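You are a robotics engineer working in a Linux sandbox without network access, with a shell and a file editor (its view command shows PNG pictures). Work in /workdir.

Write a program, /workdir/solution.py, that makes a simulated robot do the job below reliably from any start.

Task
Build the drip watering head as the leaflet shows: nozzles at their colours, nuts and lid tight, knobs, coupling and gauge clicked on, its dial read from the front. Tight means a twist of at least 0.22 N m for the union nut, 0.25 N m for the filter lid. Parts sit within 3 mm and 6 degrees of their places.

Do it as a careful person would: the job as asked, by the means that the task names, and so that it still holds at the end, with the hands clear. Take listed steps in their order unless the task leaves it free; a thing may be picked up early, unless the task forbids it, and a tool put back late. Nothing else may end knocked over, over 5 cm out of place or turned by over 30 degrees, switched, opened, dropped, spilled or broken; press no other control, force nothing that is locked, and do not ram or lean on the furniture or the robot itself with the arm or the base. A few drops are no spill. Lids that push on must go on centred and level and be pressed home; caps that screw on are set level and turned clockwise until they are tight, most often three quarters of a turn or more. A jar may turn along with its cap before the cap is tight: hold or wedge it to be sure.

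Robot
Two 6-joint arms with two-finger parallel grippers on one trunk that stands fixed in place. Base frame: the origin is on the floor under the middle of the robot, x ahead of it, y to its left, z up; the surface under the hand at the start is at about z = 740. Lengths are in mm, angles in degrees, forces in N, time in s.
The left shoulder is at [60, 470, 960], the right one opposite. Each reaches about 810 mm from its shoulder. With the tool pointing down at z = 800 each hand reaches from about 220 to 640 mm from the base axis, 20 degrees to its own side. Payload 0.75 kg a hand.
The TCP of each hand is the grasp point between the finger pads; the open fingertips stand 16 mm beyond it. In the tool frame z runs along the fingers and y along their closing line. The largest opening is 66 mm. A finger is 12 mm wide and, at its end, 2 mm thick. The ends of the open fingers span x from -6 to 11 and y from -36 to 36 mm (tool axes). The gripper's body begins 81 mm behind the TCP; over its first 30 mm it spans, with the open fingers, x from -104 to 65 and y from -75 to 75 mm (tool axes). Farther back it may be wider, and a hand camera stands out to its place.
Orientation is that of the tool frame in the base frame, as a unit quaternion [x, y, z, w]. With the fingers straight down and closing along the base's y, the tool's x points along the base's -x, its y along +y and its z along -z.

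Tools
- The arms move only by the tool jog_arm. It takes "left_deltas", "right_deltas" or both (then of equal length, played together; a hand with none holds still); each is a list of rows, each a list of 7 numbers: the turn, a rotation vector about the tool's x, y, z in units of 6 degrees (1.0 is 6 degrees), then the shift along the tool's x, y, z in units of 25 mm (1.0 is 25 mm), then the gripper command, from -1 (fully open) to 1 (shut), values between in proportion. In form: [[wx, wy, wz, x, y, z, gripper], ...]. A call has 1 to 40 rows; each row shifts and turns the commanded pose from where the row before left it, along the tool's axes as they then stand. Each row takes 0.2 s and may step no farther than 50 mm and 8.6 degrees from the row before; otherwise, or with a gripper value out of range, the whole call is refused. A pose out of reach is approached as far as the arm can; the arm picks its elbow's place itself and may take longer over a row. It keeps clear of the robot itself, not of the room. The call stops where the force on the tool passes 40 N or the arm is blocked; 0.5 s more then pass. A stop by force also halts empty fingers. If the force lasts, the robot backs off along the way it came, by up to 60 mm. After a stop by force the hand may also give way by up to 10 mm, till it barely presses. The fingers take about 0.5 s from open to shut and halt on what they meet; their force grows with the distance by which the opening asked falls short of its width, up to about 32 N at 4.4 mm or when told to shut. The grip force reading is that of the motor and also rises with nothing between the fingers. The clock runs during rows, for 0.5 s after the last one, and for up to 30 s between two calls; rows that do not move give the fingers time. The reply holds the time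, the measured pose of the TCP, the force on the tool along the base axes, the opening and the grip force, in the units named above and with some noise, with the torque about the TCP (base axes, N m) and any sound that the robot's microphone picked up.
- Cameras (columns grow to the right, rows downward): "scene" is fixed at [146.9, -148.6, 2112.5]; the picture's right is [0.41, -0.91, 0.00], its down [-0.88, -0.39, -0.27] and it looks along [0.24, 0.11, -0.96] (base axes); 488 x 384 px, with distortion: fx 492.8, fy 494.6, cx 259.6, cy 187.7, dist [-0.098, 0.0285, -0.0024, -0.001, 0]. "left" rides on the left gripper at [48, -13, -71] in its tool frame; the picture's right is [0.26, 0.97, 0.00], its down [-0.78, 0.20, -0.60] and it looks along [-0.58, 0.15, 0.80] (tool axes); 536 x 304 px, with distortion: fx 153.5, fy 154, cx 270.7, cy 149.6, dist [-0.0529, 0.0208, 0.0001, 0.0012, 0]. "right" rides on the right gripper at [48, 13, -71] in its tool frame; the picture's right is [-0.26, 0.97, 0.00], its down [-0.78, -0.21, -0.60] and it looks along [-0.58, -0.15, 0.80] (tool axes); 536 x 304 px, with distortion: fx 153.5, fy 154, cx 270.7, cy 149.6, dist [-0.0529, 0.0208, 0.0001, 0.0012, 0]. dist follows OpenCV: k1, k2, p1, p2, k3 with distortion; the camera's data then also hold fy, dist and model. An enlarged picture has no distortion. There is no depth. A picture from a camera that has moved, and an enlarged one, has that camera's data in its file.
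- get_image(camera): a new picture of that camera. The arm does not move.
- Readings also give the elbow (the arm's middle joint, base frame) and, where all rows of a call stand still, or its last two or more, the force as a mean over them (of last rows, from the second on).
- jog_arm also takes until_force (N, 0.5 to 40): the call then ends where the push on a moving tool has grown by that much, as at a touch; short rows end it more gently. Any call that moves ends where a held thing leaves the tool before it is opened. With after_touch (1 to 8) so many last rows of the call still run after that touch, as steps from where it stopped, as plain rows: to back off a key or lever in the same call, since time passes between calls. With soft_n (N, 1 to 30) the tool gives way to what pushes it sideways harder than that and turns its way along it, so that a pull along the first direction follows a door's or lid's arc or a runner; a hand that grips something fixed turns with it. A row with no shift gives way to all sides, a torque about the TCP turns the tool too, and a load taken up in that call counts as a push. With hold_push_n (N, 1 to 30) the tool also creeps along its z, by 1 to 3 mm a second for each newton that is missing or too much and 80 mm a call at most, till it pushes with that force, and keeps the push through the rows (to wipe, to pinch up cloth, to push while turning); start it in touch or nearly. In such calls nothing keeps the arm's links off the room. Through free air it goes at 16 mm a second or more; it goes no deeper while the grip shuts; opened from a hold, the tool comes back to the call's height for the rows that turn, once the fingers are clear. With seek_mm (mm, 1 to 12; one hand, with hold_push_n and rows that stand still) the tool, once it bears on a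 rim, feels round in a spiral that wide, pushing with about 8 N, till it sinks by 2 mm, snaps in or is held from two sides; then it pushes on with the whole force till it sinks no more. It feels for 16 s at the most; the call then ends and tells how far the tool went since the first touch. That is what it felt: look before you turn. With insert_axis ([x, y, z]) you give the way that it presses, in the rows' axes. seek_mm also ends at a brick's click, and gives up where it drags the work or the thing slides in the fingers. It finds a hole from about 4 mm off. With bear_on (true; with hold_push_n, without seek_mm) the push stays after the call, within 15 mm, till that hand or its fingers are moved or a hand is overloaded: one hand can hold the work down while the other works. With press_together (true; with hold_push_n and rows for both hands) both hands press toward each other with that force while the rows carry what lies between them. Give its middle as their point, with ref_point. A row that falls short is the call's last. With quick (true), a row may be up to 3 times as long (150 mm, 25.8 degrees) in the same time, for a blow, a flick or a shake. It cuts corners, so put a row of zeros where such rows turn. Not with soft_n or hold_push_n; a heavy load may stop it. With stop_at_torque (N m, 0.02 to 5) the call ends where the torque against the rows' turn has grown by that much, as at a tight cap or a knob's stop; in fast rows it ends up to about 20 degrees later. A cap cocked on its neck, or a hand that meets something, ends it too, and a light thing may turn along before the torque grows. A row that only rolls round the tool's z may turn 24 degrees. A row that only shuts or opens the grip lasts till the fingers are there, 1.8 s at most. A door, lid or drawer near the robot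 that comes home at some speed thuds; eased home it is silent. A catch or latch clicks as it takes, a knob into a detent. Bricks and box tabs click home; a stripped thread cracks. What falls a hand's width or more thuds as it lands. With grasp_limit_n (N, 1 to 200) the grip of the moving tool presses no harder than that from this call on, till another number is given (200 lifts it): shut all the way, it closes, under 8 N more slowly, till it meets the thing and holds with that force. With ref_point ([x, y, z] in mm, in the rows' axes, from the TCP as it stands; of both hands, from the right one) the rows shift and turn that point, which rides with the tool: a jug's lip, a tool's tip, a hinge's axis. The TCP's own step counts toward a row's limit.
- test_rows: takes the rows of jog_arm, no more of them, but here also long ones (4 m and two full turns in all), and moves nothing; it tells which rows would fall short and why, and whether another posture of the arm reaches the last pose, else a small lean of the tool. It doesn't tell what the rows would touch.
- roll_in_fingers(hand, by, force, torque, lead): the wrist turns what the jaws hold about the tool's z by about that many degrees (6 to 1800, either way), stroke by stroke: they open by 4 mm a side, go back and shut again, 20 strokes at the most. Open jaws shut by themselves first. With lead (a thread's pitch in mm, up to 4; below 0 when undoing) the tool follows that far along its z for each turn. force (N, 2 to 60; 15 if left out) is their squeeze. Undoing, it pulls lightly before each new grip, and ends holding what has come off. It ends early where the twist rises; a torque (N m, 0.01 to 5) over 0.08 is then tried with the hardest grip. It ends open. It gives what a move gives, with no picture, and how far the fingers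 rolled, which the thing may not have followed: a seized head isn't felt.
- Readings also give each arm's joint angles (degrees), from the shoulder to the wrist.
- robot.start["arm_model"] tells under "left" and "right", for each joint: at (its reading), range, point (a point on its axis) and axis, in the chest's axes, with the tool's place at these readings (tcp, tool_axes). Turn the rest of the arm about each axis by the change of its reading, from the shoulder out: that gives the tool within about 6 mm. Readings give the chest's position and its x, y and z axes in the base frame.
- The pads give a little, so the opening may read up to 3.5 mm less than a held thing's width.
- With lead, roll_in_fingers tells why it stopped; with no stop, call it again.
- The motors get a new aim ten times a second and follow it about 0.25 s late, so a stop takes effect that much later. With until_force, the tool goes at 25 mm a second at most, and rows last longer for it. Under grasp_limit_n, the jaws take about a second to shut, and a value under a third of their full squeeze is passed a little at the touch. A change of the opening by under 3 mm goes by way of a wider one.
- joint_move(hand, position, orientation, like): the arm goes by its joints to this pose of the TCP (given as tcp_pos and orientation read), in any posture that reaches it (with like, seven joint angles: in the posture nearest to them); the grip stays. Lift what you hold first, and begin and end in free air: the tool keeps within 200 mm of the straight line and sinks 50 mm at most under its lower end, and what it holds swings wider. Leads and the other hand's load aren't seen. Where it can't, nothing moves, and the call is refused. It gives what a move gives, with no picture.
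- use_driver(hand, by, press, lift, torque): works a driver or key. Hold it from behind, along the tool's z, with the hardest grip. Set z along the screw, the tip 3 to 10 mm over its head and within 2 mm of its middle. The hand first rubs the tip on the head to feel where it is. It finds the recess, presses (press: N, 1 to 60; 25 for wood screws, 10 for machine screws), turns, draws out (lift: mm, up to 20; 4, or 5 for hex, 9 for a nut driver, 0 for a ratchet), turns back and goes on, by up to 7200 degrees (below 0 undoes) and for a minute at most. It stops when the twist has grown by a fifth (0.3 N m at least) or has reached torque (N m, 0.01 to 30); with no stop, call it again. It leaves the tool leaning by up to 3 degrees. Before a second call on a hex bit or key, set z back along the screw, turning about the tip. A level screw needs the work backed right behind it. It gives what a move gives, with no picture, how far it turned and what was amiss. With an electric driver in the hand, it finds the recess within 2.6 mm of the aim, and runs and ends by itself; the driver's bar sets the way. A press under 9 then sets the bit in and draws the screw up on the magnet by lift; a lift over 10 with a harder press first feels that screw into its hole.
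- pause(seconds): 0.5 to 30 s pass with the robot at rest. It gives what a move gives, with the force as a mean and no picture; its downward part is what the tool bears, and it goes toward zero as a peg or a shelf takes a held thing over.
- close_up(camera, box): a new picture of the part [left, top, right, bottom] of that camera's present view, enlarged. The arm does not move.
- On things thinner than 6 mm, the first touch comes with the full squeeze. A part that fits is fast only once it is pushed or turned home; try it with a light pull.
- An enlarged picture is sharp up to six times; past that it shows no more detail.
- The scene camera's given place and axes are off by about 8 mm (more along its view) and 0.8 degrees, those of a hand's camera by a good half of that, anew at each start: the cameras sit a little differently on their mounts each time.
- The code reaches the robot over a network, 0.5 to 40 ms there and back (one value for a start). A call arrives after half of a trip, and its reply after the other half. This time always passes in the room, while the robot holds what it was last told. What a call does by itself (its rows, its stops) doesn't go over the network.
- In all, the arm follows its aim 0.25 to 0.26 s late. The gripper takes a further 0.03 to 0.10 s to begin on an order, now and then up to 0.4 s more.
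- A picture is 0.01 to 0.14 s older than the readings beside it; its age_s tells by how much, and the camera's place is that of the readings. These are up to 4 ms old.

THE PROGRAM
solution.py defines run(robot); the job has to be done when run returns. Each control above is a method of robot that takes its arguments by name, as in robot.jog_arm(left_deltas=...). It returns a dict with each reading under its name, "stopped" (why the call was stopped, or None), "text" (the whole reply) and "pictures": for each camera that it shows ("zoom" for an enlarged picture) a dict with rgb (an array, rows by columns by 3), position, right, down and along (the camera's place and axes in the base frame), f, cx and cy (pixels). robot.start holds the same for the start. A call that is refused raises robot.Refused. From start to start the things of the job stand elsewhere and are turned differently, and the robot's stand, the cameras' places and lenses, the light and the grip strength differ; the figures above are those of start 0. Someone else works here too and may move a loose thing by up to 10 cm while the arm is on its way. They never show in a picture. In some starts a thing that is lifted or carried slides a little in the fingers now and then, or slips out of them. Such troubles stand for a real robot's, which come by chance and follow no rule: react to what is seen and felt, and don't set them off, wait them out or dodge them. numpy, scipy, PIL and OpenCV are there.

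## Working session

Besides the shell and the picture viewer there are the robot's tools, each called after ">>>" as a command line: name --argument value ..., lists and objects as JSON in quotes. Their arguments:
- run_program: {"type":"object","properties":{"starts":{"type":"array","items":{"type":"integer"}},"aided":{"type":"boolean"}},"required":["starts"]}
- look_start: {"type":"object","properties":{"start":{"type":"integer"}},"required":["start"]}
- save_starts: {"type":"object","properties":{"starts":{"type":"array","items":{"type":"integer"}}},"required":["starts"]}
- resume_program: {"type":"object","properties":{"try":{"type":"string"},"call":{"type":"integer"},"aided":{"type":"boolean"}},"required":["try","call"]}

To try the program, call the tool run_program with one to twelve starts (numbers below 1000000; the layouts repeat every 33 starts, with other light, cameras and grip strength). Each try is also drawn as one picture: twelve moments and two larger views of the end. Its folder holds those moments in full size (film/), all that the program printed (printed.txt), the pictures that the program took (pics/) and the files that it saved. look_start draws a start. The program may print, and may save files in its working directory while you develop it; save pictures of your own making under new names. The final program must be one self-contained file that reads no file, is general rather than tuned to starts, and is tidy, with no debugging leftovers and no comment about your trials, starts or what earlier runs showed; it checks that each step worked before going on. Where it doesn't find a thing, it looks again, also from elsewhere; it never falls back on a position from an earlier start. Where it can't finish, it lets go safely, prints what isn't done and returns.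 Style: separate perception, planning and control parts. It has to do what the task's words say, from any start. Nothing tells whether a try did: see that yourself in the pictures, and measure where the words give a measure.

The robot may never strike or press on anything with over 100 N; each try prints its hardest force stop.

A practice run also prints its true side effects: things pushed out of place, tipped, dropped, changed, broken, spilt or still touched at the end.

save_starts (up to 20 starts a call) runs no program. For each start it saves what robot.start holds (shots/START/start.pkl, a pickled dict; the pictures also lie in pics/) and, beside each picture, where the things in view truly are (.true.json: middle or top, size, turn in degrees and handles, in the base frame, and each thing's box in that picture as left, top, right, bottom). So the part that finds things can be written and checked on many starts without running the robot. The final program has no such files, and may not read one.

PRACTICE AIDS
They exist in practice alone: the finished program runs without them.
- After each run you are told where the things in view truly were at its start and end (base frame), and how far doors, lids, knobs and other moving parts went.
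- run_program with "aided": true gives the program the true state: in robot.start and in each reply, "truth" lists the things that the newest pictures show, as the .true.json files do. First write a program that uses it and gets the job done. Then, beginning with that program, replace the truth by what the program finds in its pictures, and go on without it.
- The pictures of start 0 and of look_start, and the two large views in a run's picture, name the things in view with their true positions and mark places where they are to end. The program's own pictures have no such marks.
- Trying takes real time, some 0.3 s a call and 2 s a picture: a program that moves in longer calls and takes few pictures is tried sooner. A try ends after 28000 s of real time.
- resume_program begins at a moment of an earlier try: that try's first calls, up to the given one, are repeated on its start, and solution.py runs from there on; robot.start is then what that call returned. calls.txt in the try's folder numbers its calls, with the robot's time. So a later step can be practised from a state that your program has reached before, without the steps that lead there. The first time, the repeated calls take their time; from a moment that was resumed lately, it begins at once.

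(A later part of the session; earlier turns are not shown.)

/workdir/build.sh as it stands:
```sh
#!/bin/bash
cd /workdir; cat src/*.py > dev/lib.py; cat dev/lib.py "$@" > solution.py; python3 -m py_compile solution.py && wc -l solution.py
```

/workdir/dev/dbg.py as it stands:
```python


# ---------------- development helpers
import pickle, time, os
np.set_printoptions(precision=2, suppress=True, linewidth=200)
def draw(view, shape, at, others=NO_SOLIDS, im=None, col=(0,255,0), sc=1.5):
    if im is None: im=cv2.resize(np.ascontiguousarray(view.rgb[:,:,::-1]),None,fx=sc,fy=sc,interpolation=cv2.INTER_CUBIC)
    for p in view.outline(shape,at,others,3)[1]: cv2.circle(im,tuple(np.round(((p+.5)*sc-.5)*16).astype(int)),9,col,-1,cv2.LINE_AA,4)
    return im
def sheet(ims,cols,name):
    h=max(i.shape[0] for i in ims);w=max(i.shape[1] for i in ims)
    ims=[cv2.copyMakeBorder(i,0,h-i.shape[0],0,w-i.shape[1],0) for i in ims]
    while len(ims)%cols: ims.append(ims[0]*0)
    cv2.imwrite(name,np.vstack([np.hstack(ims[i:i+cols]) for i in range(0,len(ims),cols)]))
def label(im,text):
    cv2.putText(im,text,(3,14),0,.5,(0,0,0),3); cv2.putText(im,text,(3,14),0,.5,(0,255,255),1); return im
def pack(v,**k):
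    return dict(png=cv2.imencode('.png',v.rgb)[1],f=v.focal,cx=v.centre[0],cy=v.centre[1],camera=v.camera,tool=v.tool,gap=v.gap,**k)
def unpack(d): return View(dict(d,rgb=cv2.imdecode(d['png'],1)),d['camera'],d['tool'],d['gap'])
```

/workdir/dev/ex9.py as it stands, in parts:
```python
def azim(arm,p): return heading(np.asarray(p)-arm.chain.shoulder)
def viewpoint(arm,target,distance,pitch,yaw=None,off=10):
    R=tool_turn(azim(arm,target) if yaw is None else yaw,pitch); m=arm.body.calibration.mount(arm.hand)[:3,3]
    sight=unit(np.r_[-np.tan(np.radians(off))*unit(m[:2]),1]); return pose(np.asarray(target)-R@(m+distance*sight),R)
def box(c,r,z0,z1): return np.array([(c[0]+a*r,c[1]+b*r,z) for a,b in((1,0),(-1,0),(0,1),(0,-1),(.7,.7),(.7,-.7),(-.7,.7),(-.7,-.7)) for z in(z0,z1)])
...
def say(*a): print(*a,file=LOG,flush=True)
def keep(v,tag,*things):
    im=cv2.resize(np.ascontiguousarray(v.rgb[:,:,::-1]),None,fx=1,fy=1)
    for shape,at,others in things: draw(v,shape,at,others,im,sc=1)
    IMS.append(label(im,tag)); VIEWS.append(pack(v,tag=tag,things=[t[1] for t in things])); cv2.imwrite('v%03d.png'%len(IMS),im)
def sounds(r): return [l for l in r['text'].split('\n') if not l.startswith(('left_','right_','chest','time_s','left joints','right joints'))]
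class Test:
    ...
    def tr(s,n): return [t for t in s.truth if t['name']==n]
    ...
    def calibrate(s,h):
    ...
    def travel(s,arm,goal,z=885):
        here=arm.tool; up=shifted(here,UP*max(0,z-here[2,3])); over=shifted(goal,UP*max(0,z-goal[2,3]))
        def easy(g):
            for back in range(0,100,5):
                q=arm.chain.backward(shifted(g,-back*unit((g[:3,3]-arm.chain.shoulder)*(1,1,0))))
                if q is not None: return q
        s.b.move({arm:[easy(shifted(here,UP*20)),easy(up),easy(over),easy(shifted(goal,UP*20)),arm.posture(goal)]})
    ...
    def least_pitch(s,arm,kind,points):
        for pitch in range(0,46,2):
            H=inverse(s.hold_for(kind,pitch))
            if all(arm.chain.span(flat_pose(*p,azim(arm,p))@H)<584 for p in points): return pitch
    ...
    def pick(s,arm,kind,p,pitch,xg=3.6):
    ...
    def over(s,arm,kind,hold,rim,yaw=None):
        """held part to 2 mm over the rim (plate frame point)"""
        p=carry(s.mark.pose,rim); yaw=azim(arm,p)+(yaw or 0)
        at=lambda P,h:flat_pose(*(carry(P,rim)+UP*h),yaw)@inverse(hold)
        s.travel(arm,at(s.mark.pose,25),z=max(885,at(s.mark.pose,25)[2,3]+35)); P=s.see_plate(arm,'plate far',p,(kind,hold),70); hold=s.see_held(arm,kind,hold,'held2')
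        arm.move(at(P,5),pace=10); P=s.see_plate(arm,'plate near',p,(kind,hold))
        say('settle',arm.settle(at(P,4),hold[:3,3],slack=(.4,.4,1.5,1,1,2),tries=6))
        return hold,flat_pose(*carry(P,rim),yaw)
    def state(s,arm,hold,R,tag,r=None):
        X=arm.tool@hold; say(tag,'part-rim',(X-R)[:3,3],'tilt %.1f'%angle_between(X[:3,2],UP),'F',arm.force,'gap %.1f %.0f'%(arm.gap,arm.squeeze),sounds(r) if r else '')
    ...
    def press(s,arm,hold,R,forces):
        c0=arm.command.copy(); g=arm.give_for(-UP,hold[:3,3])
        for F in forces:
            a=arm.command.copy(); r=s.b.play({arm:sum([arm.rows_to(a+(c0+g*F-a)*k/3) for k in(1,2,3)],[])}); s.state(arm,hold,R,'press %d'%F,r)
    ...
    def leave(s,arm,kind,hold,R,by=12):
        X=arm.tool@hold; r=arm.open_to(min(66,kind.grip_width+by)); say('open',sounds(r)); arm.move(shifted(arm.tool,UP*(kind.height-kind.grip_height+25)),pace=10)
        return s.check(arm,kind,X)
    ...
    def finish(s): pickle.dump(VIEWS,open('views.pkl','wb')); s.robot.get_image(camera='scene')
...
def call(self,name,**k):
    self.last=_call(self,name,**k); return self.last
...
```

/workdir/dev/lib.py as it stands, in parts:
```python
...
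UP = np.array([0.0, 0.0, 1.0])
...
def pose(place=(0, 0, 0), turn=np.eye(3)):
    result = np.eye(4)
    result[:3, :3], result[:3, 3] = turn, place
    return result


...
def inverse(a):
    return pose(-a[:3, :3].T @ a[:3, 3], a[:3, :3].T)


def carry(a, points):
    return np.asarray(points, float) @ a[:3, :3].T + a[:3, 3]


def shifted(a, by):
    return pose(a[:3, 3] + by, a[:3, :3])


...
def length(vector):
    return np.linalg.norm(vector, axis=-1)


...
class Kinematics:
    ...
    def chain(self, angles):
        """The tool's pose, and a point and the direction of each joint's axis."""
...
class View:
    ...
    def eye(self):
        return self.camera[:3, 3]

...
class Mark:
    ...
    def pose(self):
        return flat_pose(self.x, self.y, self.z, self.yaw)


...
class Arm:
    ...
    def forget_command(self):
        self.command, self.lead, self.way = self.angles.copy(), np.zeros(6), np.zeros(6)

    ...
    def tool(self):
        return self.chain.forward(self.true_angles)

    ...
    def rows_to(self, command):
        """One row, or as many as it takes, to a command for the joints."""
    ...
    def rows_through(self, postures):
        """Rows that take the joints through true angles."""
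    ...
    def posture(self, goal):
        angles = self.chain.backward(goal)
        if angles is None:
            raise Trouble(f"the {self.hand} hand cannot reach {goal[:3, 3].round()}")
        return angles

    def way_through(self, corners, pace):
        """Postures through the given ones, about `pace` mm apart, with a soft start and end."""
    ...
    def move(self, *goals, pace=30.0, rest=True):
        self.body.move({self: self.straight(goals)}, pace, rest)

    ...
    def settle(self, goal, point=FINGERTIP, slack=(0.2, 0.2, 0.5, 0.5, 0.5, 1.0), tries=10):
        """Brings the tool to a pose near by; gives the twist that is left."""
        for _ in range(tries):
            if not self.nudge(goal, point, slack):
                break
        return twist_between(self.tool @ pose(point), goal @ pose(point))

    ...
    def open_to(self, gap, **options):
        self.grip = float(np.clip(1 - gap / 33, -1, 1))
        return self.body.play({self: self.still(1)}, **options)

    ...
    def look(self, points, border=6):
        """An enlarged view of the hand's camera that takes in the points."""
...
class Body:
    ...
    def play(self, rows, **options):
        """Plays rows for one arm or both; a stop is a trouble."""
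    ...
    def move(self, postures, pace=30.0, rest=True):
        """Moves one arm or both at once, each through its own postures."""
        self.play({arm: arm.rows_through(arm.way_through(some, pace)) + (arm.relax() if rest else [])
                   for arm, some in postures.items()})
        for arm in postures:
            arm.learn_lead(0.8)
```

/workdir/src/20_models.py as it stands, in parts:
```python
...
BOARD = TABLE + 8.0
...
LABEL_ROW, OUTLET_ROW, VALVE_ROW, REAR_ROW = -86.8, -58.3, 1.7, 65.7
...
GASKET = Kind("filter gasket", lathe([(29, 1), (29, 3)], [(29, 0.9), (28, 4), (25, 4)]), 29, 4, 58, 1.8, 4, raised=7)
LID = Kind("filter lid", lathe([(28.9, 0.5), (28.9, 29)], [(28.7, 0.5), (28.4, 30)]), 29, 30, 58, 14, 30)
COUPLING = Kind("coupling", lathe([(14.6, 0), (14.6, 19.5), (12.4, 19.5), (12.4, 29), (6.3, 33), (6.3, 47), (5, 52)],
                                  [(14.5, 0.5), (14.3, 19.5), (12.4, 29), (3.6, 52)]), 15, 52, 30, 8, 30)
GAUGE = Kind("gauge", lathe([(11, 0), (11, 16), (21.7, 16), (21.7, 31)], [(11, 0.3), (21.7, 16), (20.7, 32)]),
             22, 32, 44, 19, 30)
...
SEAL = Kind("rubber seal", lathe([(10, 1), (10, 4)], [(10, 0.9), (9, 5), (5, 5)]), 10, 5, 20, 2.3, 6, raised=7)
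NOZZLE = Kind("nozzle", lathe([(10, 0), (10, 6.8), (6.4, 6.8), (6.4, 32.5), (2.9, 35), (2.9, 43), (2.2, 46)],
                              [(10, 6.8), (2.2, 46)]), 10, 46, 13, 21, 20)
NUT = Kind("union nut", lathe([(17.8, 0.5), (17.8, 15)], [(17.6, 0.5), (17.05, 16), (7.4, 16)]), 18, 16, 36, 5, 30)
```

View /workdir/dev/t.png

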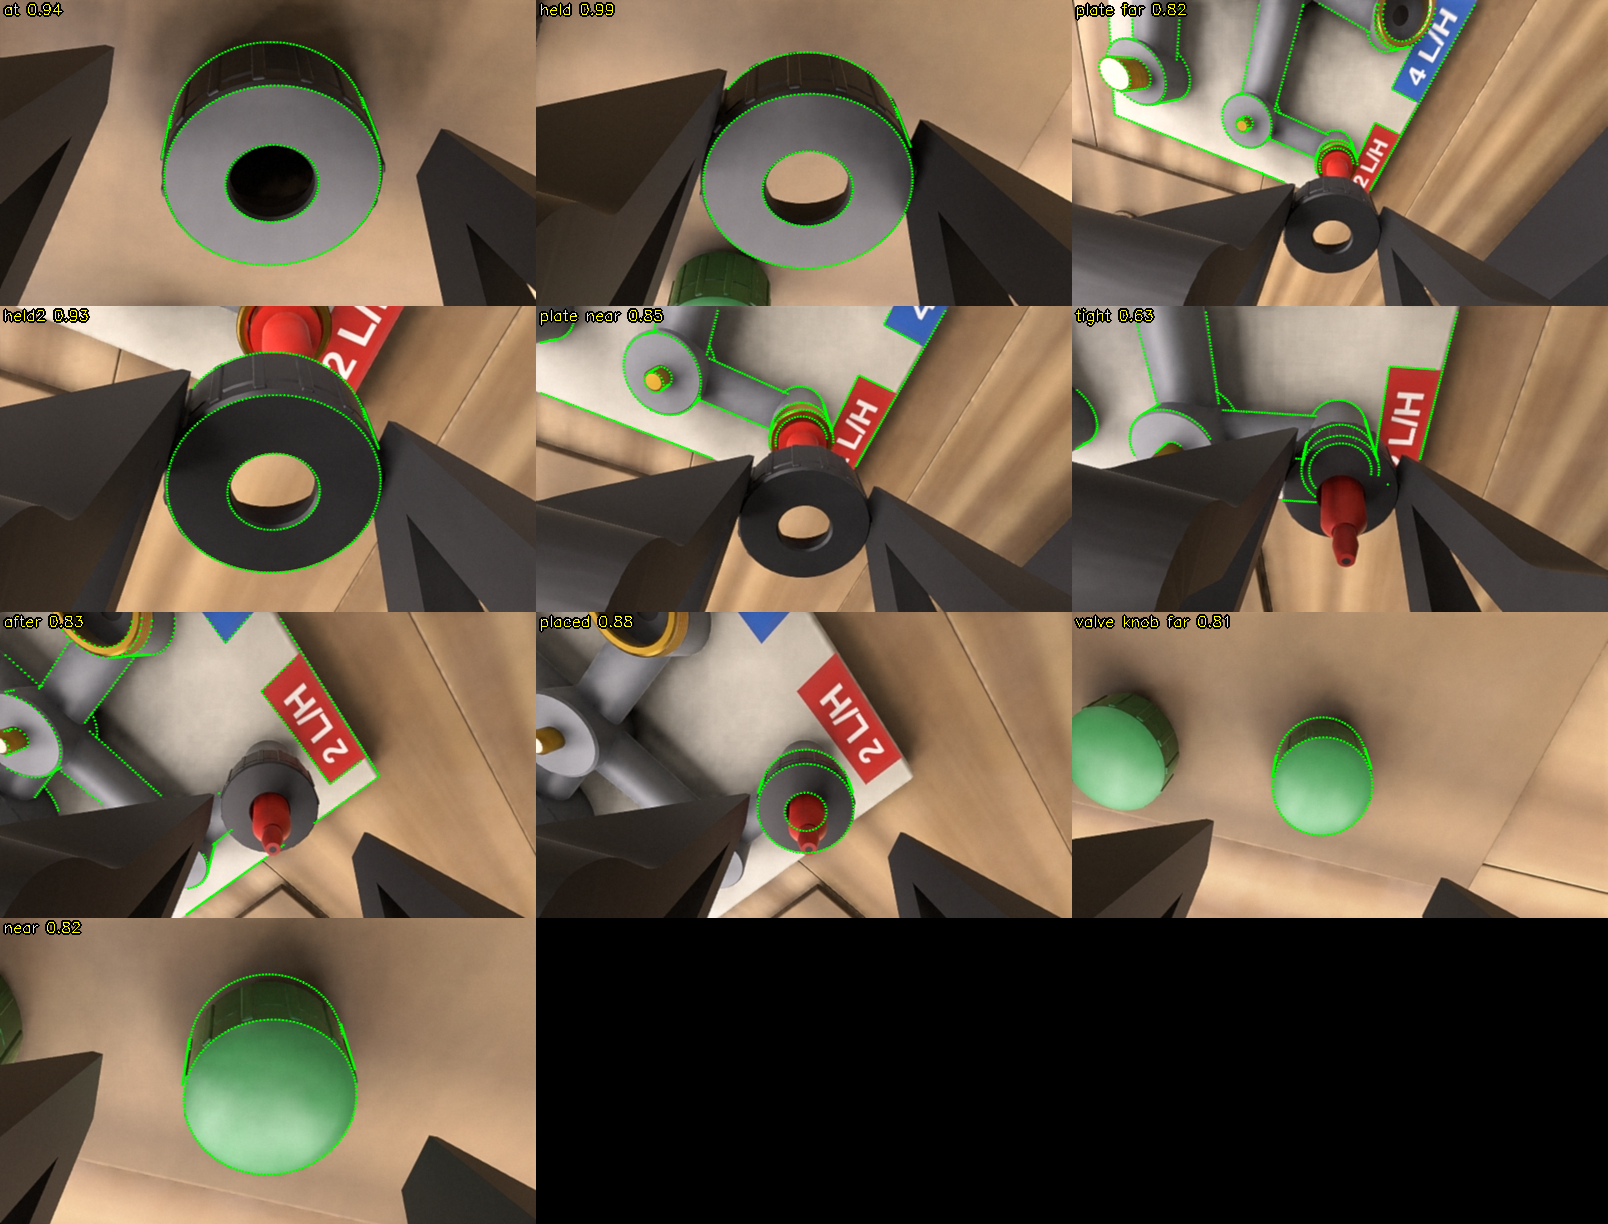

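```bash
cd /workdir
cat > dev/ex10r.py <<'E'
def truth_of(T,name,p):
    t=T.robot.get_image(camera=T.hand)['truth']; t=[x for x in t if x['name']==name]
    if not t: return None
    t=min(t,key=lambda x:length(np.array(x['centre'][:2])-p[:2])); return t['centre'],t['yaw'],t['tilt']
def screw2(T,arm,hold,R,kind,deeper,push):
    e=np.eye(6)[5]*np.sign(arm.chain.chain(arm.angles)[2][5]@arm.tool[:3,2]); g0=(arm.command-arm.angles)@e
    def note(t,r): X=arm.tool@hold; say(t,'q %.1f c-q %.2f Tz %.2f'%(arm.angles@e,(arm.command-arm.angles)@e-g0,arm.torque[2]),(X-R)[:3,3],arm.force,'gap %.1f %.0f'%(arm.gap,arm.squeeze),sounds(r),truth_of(T,kind.name,R[:3,3]))
    def turn(step,n,**k):
        rows=sum([arm.rows_to(arm.command+e*step) for i in range(n)],[]); r=T.b.call('jog_arm',**{arm.hand+'_deltas':rows},**k)
        if r['stopped']: say(r['stopped']); arm.forget_command()
        return r
    X=arm.tool@hold; X=pose((*R[:2,3],X[2,3]),R[:3,:3])
    if deeper:
        arm.open_to(kind.grip_width+12); hold=shifted(hold,(0,0,-deeper)); hold[:2,3]=0
        say('settle',arm.settle(X@inverse(hold),hold[:3,3],slack=(.3,.3,1,.5,.5,2))); note('deeper',arm.open_to(0,grasp_limit_n=200))
    if push: T.press(arm,hold,R,(push,))
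    for stroke in range(3):
        hard=0
        while arm.angles@e<140 and hard<4:
            r=turn(5,4) if not hard else turn(2,3); note('turn',r); hard+=(arm.command-arm.angles)@e-g0>1.0
        if hard>=4: break
        arm.open_to(kind.grip_width+12); turn(-8,35); say('settle',arm.settle(pose(X[:3,3],(arm.tool@hold)[:3,:3])@inverse(hold),hold[:3,3],slack=(.3,.3,1,.5,.5,2))); r=arm.open_to(0,grasp_limit_n=200); note('regrip',r)
    for k in range(4): note('more',turn(6,4))
    note('ease',turn(-((arm.command-arm.angles)@e-g0)/2,2))
    return hold
def soft_lower(T,arm,hold,R,depths):
    for d in depths:
        arm.body.play({arm:arm.rows_through(arm.way_through([arm.posture(shifted(R,-UP*d)@inverse(hold))],3))}); T.state(arm,hold,R,'cmd -%.1f'%d,T.b.last)
        if (arm.tool@hold)[2,3]-(R[2,3]-d)>2: return False
    return True
def shot(T,arm,p,tag,r=45):
    v=arm.look(box(p,r,p[2]-10,p[2]+10)); keep(v,tag)
def run(robot):
    T=Test(robot); n=int(os.getcwd().split('start')[-1]); var=n//33
    try:
        if n%33==11:
            T.hand='left'; arm=T.b.arms['left']; T.calibrate('left'); near=lambda n,p:np.array(min(T.tr(n),key=lambda t:length(np.array(t['centre'][:2])-p))['centre'][:2])
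            col=min((-78,78),key=lambda x:length(carry(T.mark.pose,(x,0,0))-arm.chain.shoulder)); NUT.grip_height=3
            for kind,nm,p,rim,depths in((SEAL,'rubber seal',(440,310),(col,OUTLET_ROW,56.4),(-1,1)),(NOZZLE,'red nozzle',(505,380),(col,OUTLET_ROW,56.4),(-1,3,5)),
                                  (NUT,'union nut',(575,450),(col,OUTLET_ROW,97.5),(-1,20,38,40,41.5,43,44.5,46))):
                p=np.r_[near(nm,p),BOARD+kind.raised]; pitch=T.least_pitch(arm,kind,[p,p+UP*50,carry(T.mark.pose,rim)])
                hold=T.pick(arm,kind,p,pitch,1.5 if kind is NUT else 3.6); hold,R=T.over(arm,kind,hold,rim,140 if kind in(NUT,LID) else 0); soft_lower(T,arm,hold,R,depths)
                if kind is NUT: hold=screw2(T,arm,hold,R,kind,(0,10,10)[var],(0,0,5)[var])
                T.placed.append((kind,T.leave(arm,kind,hold,R)))
        elif var==0:
            T.hand='right'; arm=T.b.arms['right']; T.calibrate('right'); kind=GASKET; p=np.r_[T.tr('filter gasket')[0]['centre'][:2],755]
            v=viewpoint(arm,p,110,40,azim(arm,p),25); T.travel(arm,v); shot(T,arm,p,'side',40)
            for gh,sq in((2.8,2),(2.8,8),(1.0,15),(2.8,30)):
                kind.grip_height,kind.squeeze=gh,sq
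                try:
                    hold=T.pick(arm,kind,p,0); say(truth_of(T,kind.name,p)); arm.move(shifted(arm.tool,-UP*24),pace=6)
                except Trouble as t: say(t,arm.gap,arm.squeeze)
                shot(T,arm,p,'after lift %s %s'%(gh,sq)); say(arm.gap,arm.squeeze); arm.open_to(66); t=truth_of(T,kind.name,p); say(t); p=np.r_[t[0][:2],755]; arm.move(shifted(arm.tool,UP*25))
        else:
            T.hand='right'; arm=T.b.arms['right']; T.calibrate('right'); lid=np.array(T.tr('filter lid')[0]['centre'][:2])
            jobs=((LID,lid,(0,REAR_ROW,78.4),(-1,1,3,5,7,9,11,13,15,17)),(COUPLING,lid+(0,-95),(-78,REAR_ROW,63.6),(-1,2,5,8,11,14,16,18,20)),(GAUGE,lid+(88,-45),(78,REAR_ROW,57.6),(-1,2,4,6,8,10,12,14)))
            for kind,p,rim,depths in jobs[:1] if var==1 else jobs[1:]:
                p=np.r_[p,BOARD+kind.raised]; pitch=T.least_pitch(arm,kind,[p,p+UP*50,carry(T.mark.pose,rim)+UP*25])
                hold=T.pick(arm,kind,p,pitch,1.5 if kind is LID else 3.6); hold,R=T.over(arm,kind,hold,rim,140 if kind in(NUT,LID) else 0); soft_lower(T,arm,hold,R,depths)
                if kind in(COUPLING,GAUGE): T.press(arm,hold,R,(3,6,9,12,15,18))
                if kind is LID: hold=screw2(T,arm,hold,R,kind,0,0)
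                T.placed.append((kind,T.leave(arm,kind,hold,R)))
    finally: T.finish()
E
sed -i "s/'left joints','right joints'))\]/'left joints','right joints'))]/" dev/ex9.py; ./build.sh dev/dbg.py dev/ex9.py dev/ex10r.py
```

```text
1023 solution.py
```

>>> run_program --starts '[11,44,77,25,58,91]' --aided true

```text
start 11: the program ran to its end; ended at 236 s after 234 calls; force stops 0; side effects: none; picture: runs/020_start11/film.png
truly, at the start (base frame, mm): manifold plate middle [394.0, 100.0, 779.0], turned -94.0 degrees; rubber seal middle [440.0, 455.0, 757.0], turned -91.0 degrees; red nozzle middle [504.0, 384.0, 771.0], turned -91.0 degrees; rubber seal middle [439.0, 385.0, 757.0], turned -91.0 degrees; blue nozzle middle [504.0, 314.0, 771.0], turned -91.0 degrees; rubber seal middle [439.0, 315.0, 757.0], turned -91.0 degrees; yellow nozzle middle [505.0, 454.0, 771.0], turned -91.0 degrees; filter screen middle [599.0, 183.0, 764.0], turned 169.0 degrees; filter gasket middle [430.0, -209.0, 757.0], turned -87.0 degrees; union nut middle [575.0, 459.0, 756.0], turned -91.0 degrees; valve knob middle [643.0, 453.0, 758.0], turned -91.0 degrees; union nut middle [574.0, 384.0, 756.0], turned -91.0 degrees; valve knob middle [650.0, 395.0, 758.0], turned -117.0 degrees; union nut middle [574.0, 309.0, 756.0], turned -91.0 degrees; valve knob middle [660.0, 308.0, 758.0], turned 141.0 degrees; filter lid middle [514.0, -114.0, 763.0], turned -87.0 degrees
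truly, at the end (base frame, mm): manifold plate middle [393.0, 100.0, 779.0], turned -94.0 degrees; red nozzle middle [340.0, 181.0, 814.0], turned -126.0 degrees; blue nozzle middle [503.0, 315.0, 771.0], turned -91.0 degrees; yellow nozzle middle [505.0, 455.0, 771.0], turned -91.0 degrees; filter screen middle [599.0, 183.0, 764.0], turned 169.0 degrees; union nut middle [340.0, 181.0, 797.0], turned 165.0 degrees; valve knob middle [643.0, 453.0, 758.0], turned -91.0 degrees; union nut middle [574.0, 384.0, 756.0], turned -91.0 degrees; valve knob middle [649.0, 395.0, 758.0], turned -117.0 degrees; union nut middle [573.0, 309.0, 756.0], turned -91.0 degrees; valve knob middle [659.0, 308.0, 758.0], turned 140.0 degrees; filter lid middle [514.0, -114.0, 763.0], turned -87.0 degrees; hose coupling middle [520.0, -209.0, 774.0], turned -87.0 degrees; pressure gauge middle [601.0, -149.0, 764.0], turned -87.0 degrees; parts board middle [534.0, 385.0, 749.0], turned -91.0 degrees; parts board middle [508.0, -185.0, 749.0], turned -87.0 degrees

start 44: the program ran to its end; ended at 227 s after 232 calls; force stops 0; side effects: none; picture: runs/020_start44/film.png
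truly, at the start (base frame, mm): manifold plate middle [394.0, 100.0, 779.0], turned -94.0 degrees; rubber seal middle [440.0, 455.0, 757.0], turned -91.0 degrees; red nozzle middle [504.0, 385.0, 771.0], turned -91.0 degrees; rubber seal middle [439.0, 385.0, 757.0], turned -91.0 degrees; blue nozzle middle [503.0, 315.0, 771.0], turned -91.0 degrees; rubber seal middle [439.0, 315.0, 757.0], turned -91.0 degrees; yellow nozzle middle [505.0, 455.0, 771.0], turned -91.0 degrees; filter gasket middle [430.0, -209.0, 757.0], turned -87.0 degrees; union nut middle [575.0, 459.0, 756.0], turned -91.0 degrees; valve knob middle [643.0, 453.0, 758.0], turned -91.0 degrees; union nut middle [574.0, 384.0, 756.0], turned -91.0 degrees; valve knob middle [649.0, 395.0, 758.0], turned -117.0 degrees; union nut middle [573.0, 309.0, 756.0], turned -91.0 degrees; valve knob middle [659.0, 308.0, 758.0], turned 141.0 degrees; filter lid middle [514.0, -114.0, 763.0], turned -87.0 degrees; hose coupling middle [520.0, -209.0, 774.0], turned -87.0 degrees
truly, at the end (base frame, mm): manifold plate middle [393.0, 100.0, 779.0], turned -94.0 degrees; rubber seal middle [440.0, 456.0, 757.0], turned -91.0 degrees; red nozzle middle [340.0, 182.0, 814.0], turned -124.0 degrees; rubber seal middle [439.0, 386.0, 757.0], turned -91.0 degrees; blue nozzle middle [503.0, 315.0, 771.0], turned -91.0 degrees; yellow nozzle middle [505.0, 455.0, 771.0], turned -91.0 degrees; filter screen middle [599.0, 183.0, 764.0], turned 169.0 degrees; filter gasket middle [430.0, -209.0, 757.0], turned -87.0 degrees; union nut middle [340.0, 182.0, 797.0], turned -109.0 degrees; valve knob middle [643.0, 453.0, 758.0], turned -91.0 degrees; union nut middle [574.0, 384.0, 756.0], turned -91.0 degrees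; valve knob middle [649.0, 395.0, 758.0], turned -117.0 degrees; union nut middle [573.0, 309.0, 756.0], turned -91.0 degrees; valve knob middle [659.0, 308.0, 758.0], turned 140.0 degrees; filter lid middle [514.0, -114.0, 763.0], turned -87.0 degrees; hose coupling middle [520.0, -209.0, 774.0], turned -87.0 degrees

start 77: the program ran to its end; ended at 241 s after 231 calls; force stops 0; side effects: none; picture: runs/020_start77/film.png
truly, at the start (base frame, mm): manifold plate middle [394.0, 100.0, 779.0], turned -94.0 degrees; rubber seal middle [440.0, 455.0, 757.0], turned -91.0 degrees; red nozzle middle [504.0, 385.0, 771.0], turned -91.0 degrees; rubber seal middle [439.0, 385.0, 757.0], turned -91.0 degrees; blue nozzle middle [503.0, 315.0, 771.0], turned -91.0 degrees; rubber seal middle [439.0, 315.0, 757.0], turned -91.0 degrees; yellow nozzle middle [505.0, 455.0, 771.0], turned -91.0 degrees; filter screen middle [599.0, 183.0, 764.0], turned 169.0 degrees; filter gasket middle [430.0, -209.0, 757.0], turned -87.0 degrees; union nut middle [575.0, 459.0, 756.0], turned -91.0 degrees; valve knob middle [643.0, 453.0, 758.0], turned -91.0 degrees; union nut middle [574.0, 384.0, 756.0], turned -91.0 degrees; valve knob middle [649.0, 395.0, 758.0], turned -117.0 degrees; union nut middle [573.0, 309.0, 756.0], turned -91.0 degrees; valve knob middle [659.0, 308.0, 758.0], turned 141.0 degrees; filter lid middle [514.0, -114.0, 763.0], turned -87.0 degrees
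truly, at the end (base frame, mm): manifold plate middle [393.0, 100.0, 779.0], turned -94.0 degrees; rubber seal middle [440.0, 455.0, 757.0], turned -91.0 degrees; red nozzle middle [341.0, 182.0, 814.0], turned -121.0 degrees; rubber seal middle [439.0, 385.0, 757.0], turned -91.0 degrees; blue nozzle middle [503.0, 315.0, 771.0], turned -91.0 degrees; yellow nozzle middle [505.0, 455.0, 771.0], turned -91.0 degrees; filter screen middle [599.0, 183.0, 764.0], turned 169.0 degrees; filter gasket middle [430.0, -209.0, 757.0], turned -87.0 degrees; union nut middle [341.0, 182.0, 797.0], turned 155.0 degrees; valve knob middle [643.0, 453.0, 758.0], turned -91.0 degrees; union nut middle [574.0, 384.0, 756.0], turned -91.0 degrees; valve knob middle [649.0, 395.0, 758.0], turned -117.0 degrees; union nut middle [573.0, 309.0, 756.0], turned -91.0 degrees; valve knob middle [659.0, 308.0, 758.0], turned 141.0 degrees; filter lid middle [514.0, -114.0, 763.0], turned -87.0 degrees; hose coupling middle [520.0, -209.0, 774.0], turned -87.0 degrees

start 25: the program crashed; ended at 17 s after 12 calls; force stops 0; side effects: none; picture: runs/020_start25/film.png
truly, at the start (base frame, mm): manifold plate middle [363.0, 45.0, 779.0], turned 98.0 degrees; rubber seal middle [440.0, 400.0, 757.0], turned -90.0 degrees; red nozzle middle [522.0, 347.0, 771.0], turned -162.0 degrees; rubber seal middle [440.0, 330.0, 757.0], turned -90.0 degrees; blue nozzle middle [521.0, 278.0, 771.0], turned 134.0 degrees; rubber seal middle [440.0, 260.0, 757.0], turned -90.0 degrees; yellow nozzle middle [505.0, 400.0, 771.0], turned -90.0 degrees; filter screen middle [643.0, -281.0, 772.0], turned 87.0 degrees; filter gasket middle [455.0, -260.0, 757.0], turned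 -90.0 degrees; union nut middle [591.0, 391.0, 756.0], turned 80.0 degrees; valve knob middle [643.0, 400.0, 758.0], turned -90.0 degrees; union nut middle [575.0, 330.0, 756.0], turned -90.0 degrees; valve knob middle [657.0, 332.0, 758.0], turned -40.0 degrees; union nut middle [575.0, 255.0, 756.0], turned -90.0 degrees; valve knob middle [643.0, 260.0, 758.0], turned -90.0 degrees; filter lid middle [545.0, -170.0, 763.0], turned -90.0 degrees
truly, at the end (base frame, mm): manifold plate middle [363.0, 45.0, 779.0], turned 98.0 degrees; rubber seal middle [440.0, 400.0, 757.0], turned -90.0 degrees; red nozzle middle [522.0, 347.0, 771.0], turned -162.0 degrees; rubber seal middle [440.0, 330.0, 757.0], turned -90.0 degrees; blue nozzle middle [521.0, 278.0, 771.0], turned 134.0 degrees; rubber seal middle [440.0, 260.0, 757.0], turned -90.0 degrees; yellow nozzle middle [505.0, 400.0, 771.0], turned -90.0 degrees; filter screen middle [643.0, -281.0, 772.0], turned 87.0 degrees; filter gasket middle [455.0, -260.0, 757.0], turned -90.0 degrees; union nut middle [591.0, 391.0, 756.0], turned 80.0 degrees; valve knob middle [643.0, 400.0, 758.0], turned -90.0 degrees; union nut middle [575.0, 330.0, 756.0], turned -90.0 degrees; valve knob middle [657.0, 332.0, 758.0], turned -40.0 degrees; union nut middle [575.0, 255.0, 756.0], turned -90.0 degrees; valve knob middle [643.0, 260.0, 758.0], turned -90.0 degrees; filter lid middle [545.0, -170.0, 763.0], turned -90.0 degrees
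Traceback (most recent call last):
  File "solution.py", line 1007, in run
    v=viewpoint(arm,p,110,40,azim(arm,p),25); T.travel(arm,v); shot(T,arm,p,'side',40)
                                              ~~~~~~~~^^^^^^^
  File "solution.py", line 877, in travel
    s.b.move({arm:[easy(shifted(here,UP*20)),easy(up),easy(over),easy(shifted(goal,UP*20)),arm.posture(goal)]})
                                                                                           ~~~~~~~~~~~^^^^^^
  File "solution.py", line 672, in posture
    raise Trouble(f"the {self.hand} hand cannot reach {goal[:3, 3].round()}")
<run_path>.Trouble: the right hand cannot reach [ 447. -267.  780.]

start 58: the program ran to its end; ended at 213 s after 273 calls; force stops 0; side effects: none; picture: runs/020_start58/film.png
truly, at the start (base frame, mm): manifold plate middle [363.0, 45.0, 779.0], turned 98.0 degrees; rubber seal middle [440.0, 400.0, 757.0], turned -90.0 degrees; red nozzle middle [522.0, 347.0, 771.0], turned -162.0 degrees; rubber seal middle [440.0, 330.0, 757.0], turned -90.0 degrees; blue nozzle middle [521.0, 278.0, 771.0], turned 134.0 degrees; rubber seal middle [440.0, 260.0, 757.0], turned -90.0 degrees; yellow nozzle middle [505.0, 400.0, 771.0], turned -90.0 degrees; filter screen middle [643.0, -281.0, 772.0], turned 87.0 degrees; filter gasket middle [455.0, -260.0, 757.0], turned -90.0 degrees; union nut middle [591.0, 391.0, 756.0], turned 80.0 degrees; valve knob middle [643.0, 400.0, 758.0], turned -90.0 degrees; union nut middle [575.0, 330.0, 756.0], turned -90.0 degrees; valve knob middle [657.0, 332.0, 758.0], turned -40.0 degrees; union nut middle [575.0, 255.0, 756.0], turned -90.0 degrees; valve knob middle [643.0, 260.0, 758.0], turned -90.0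 degrees; filter lid middle [545.0, -170.0, 763.0], turned -90.0 degrees
truly, at the end (base frame, mm): manifold plate middle [363.0, 45.0, 779.0], turned 98.0 degrees; rubber seal middle [440.0, 400.0, 757.0], turned -90.0 degrees; red nozzle middle [522.0, 347.0, 771.0], turned -162.0 degrees; rubber seal middle [440.0, 330.0, 757.0], turned -90.0 degrees; blue nozzle middle [521.0, 278.0, 771.0], turned 134.0 degrees; rubber seal middle [440.0, 260.0, 757.0], turned -90.0 degrees; yellow nozzle middle [505.0, 400.0, 771.0], turned -90.0 degrees; filter screen middle [643.0, -281.0, 772.0], turned 87.0 degrees; filter gasket middle [455.0, -260.0, 757.0], turned -90.0 degrees; union nut middle [591.0, 391.0, 756.0], turned 80.0 degrees; valve knob middle [643.0, 400.0, 758.0], turned -90.0 degrees; union nut middle [575.0, 330.0, 756.0], turned -90.0 degrees; valve knob middle [657.0, 332.0, 758.0], turned -40.0 degrees; union nut middle [575.0, 255.0, 756.0], turned -90.0 degrees; valve knob middle [643.0, 260.0, 758.0], turned -90.0 degrees; filter lid middle [297.0, 35.0, 823.0], turned -45.0 degrees

start 91: the program ran to its end; ended at 100 s after 80 calls; force stops 0; side effects: none; picture: runs/020_start91/film.png
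truly, at the start (base frame, mm): manifold plate middle [363.0, 45.0, 779.0], turned 98.0 degrees; rubber seal middle [440.0, 400.0, 757.0], turned -90.0 degrees; red nozzle middle [522.0, 347.0, 771.0], turned -162.0 degrees; rubber seal middle [440.0, 330.0, 757.0], turned -90.0 degrees; blue nozzle middle [521.0, 278.0, 771.0], turned 134.0 degrees; rubber seal middle [440.0, 260.0, 757.0], turned -90.0 degrees; yellow nozzle middle [505.0, 400.0, 771.0], turned -90.0 degrees; filter screen middle [643.0, -281.0, 772.0], turned 87.0 degrees; filter gasket middle [455.0, -260.0, 757.0], turned -90.0 degrees; union nut middle [591.0, 391.0, 756.0], turned 80.0 degrees; valve knob middle [643.0, 400.0, 758.0], turned -90.0 degrees; union nut middle [575.0, 330.0, 756.0], turned -90.0 degrees; valve knob middle [657.0, 332.0, 758.0], turned -40.0 degrees; union nut middle [575.0, 255.0, 756.0], turned -90.0 degrees; valve knob middle [643.0, 260.0, 758.0], turned -90.0 degrees; filter lid middle [545.0, -170.0, 763.0], turned -90.0 degrees
truly, at the end (base frame, mm): manifold plate middle [363.0, 45.0, 779.0], turned 98.0 degrees; rubber seal middle [440.0, 400.0, 757.0], turned -90.0 degrees; red nozzle middle [522.0, 347.0, 771.0], turned -162.0 degrees; rubber seal middle [440.0, 330.0, 757.0], turned -90.0 degrees; blue nozzle middle [521.0, 278.0, 771.0], turned 134.0 degrees; rubber seal middle [440.0, 260.0, 757.0], turned -90.0 degrees; yellow nozzle middle [505.0, 400.0, 771.0], turned -90.0 degrees; filter screen middle [643.0, -281.0, 772.0], turned 87.0 degrees; filter gasket middle [455.0, -260.0, 757.0], turned -90.0 degrees; union nut middle [591.0, 391.0, 756.0], turned 80.0 degrees; valve knob middle [643.0, 400.0, 758.0], turned -90.0 degrees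; union nut middle [575.0, 330.0, 756.0], turned -90.0 degrees; valve knob middle [657.0, 332.0, 758.0], turned -40.0 degrees; union nut middle [575.0, 255.0, 756.0], turned -90.0 degrees; valve knob middle [643.0, 260.0, 758.0], turned -90.0 degrees; filter lid middle [545.0, -170.0, 763.0], turned -90.0 degrees
```

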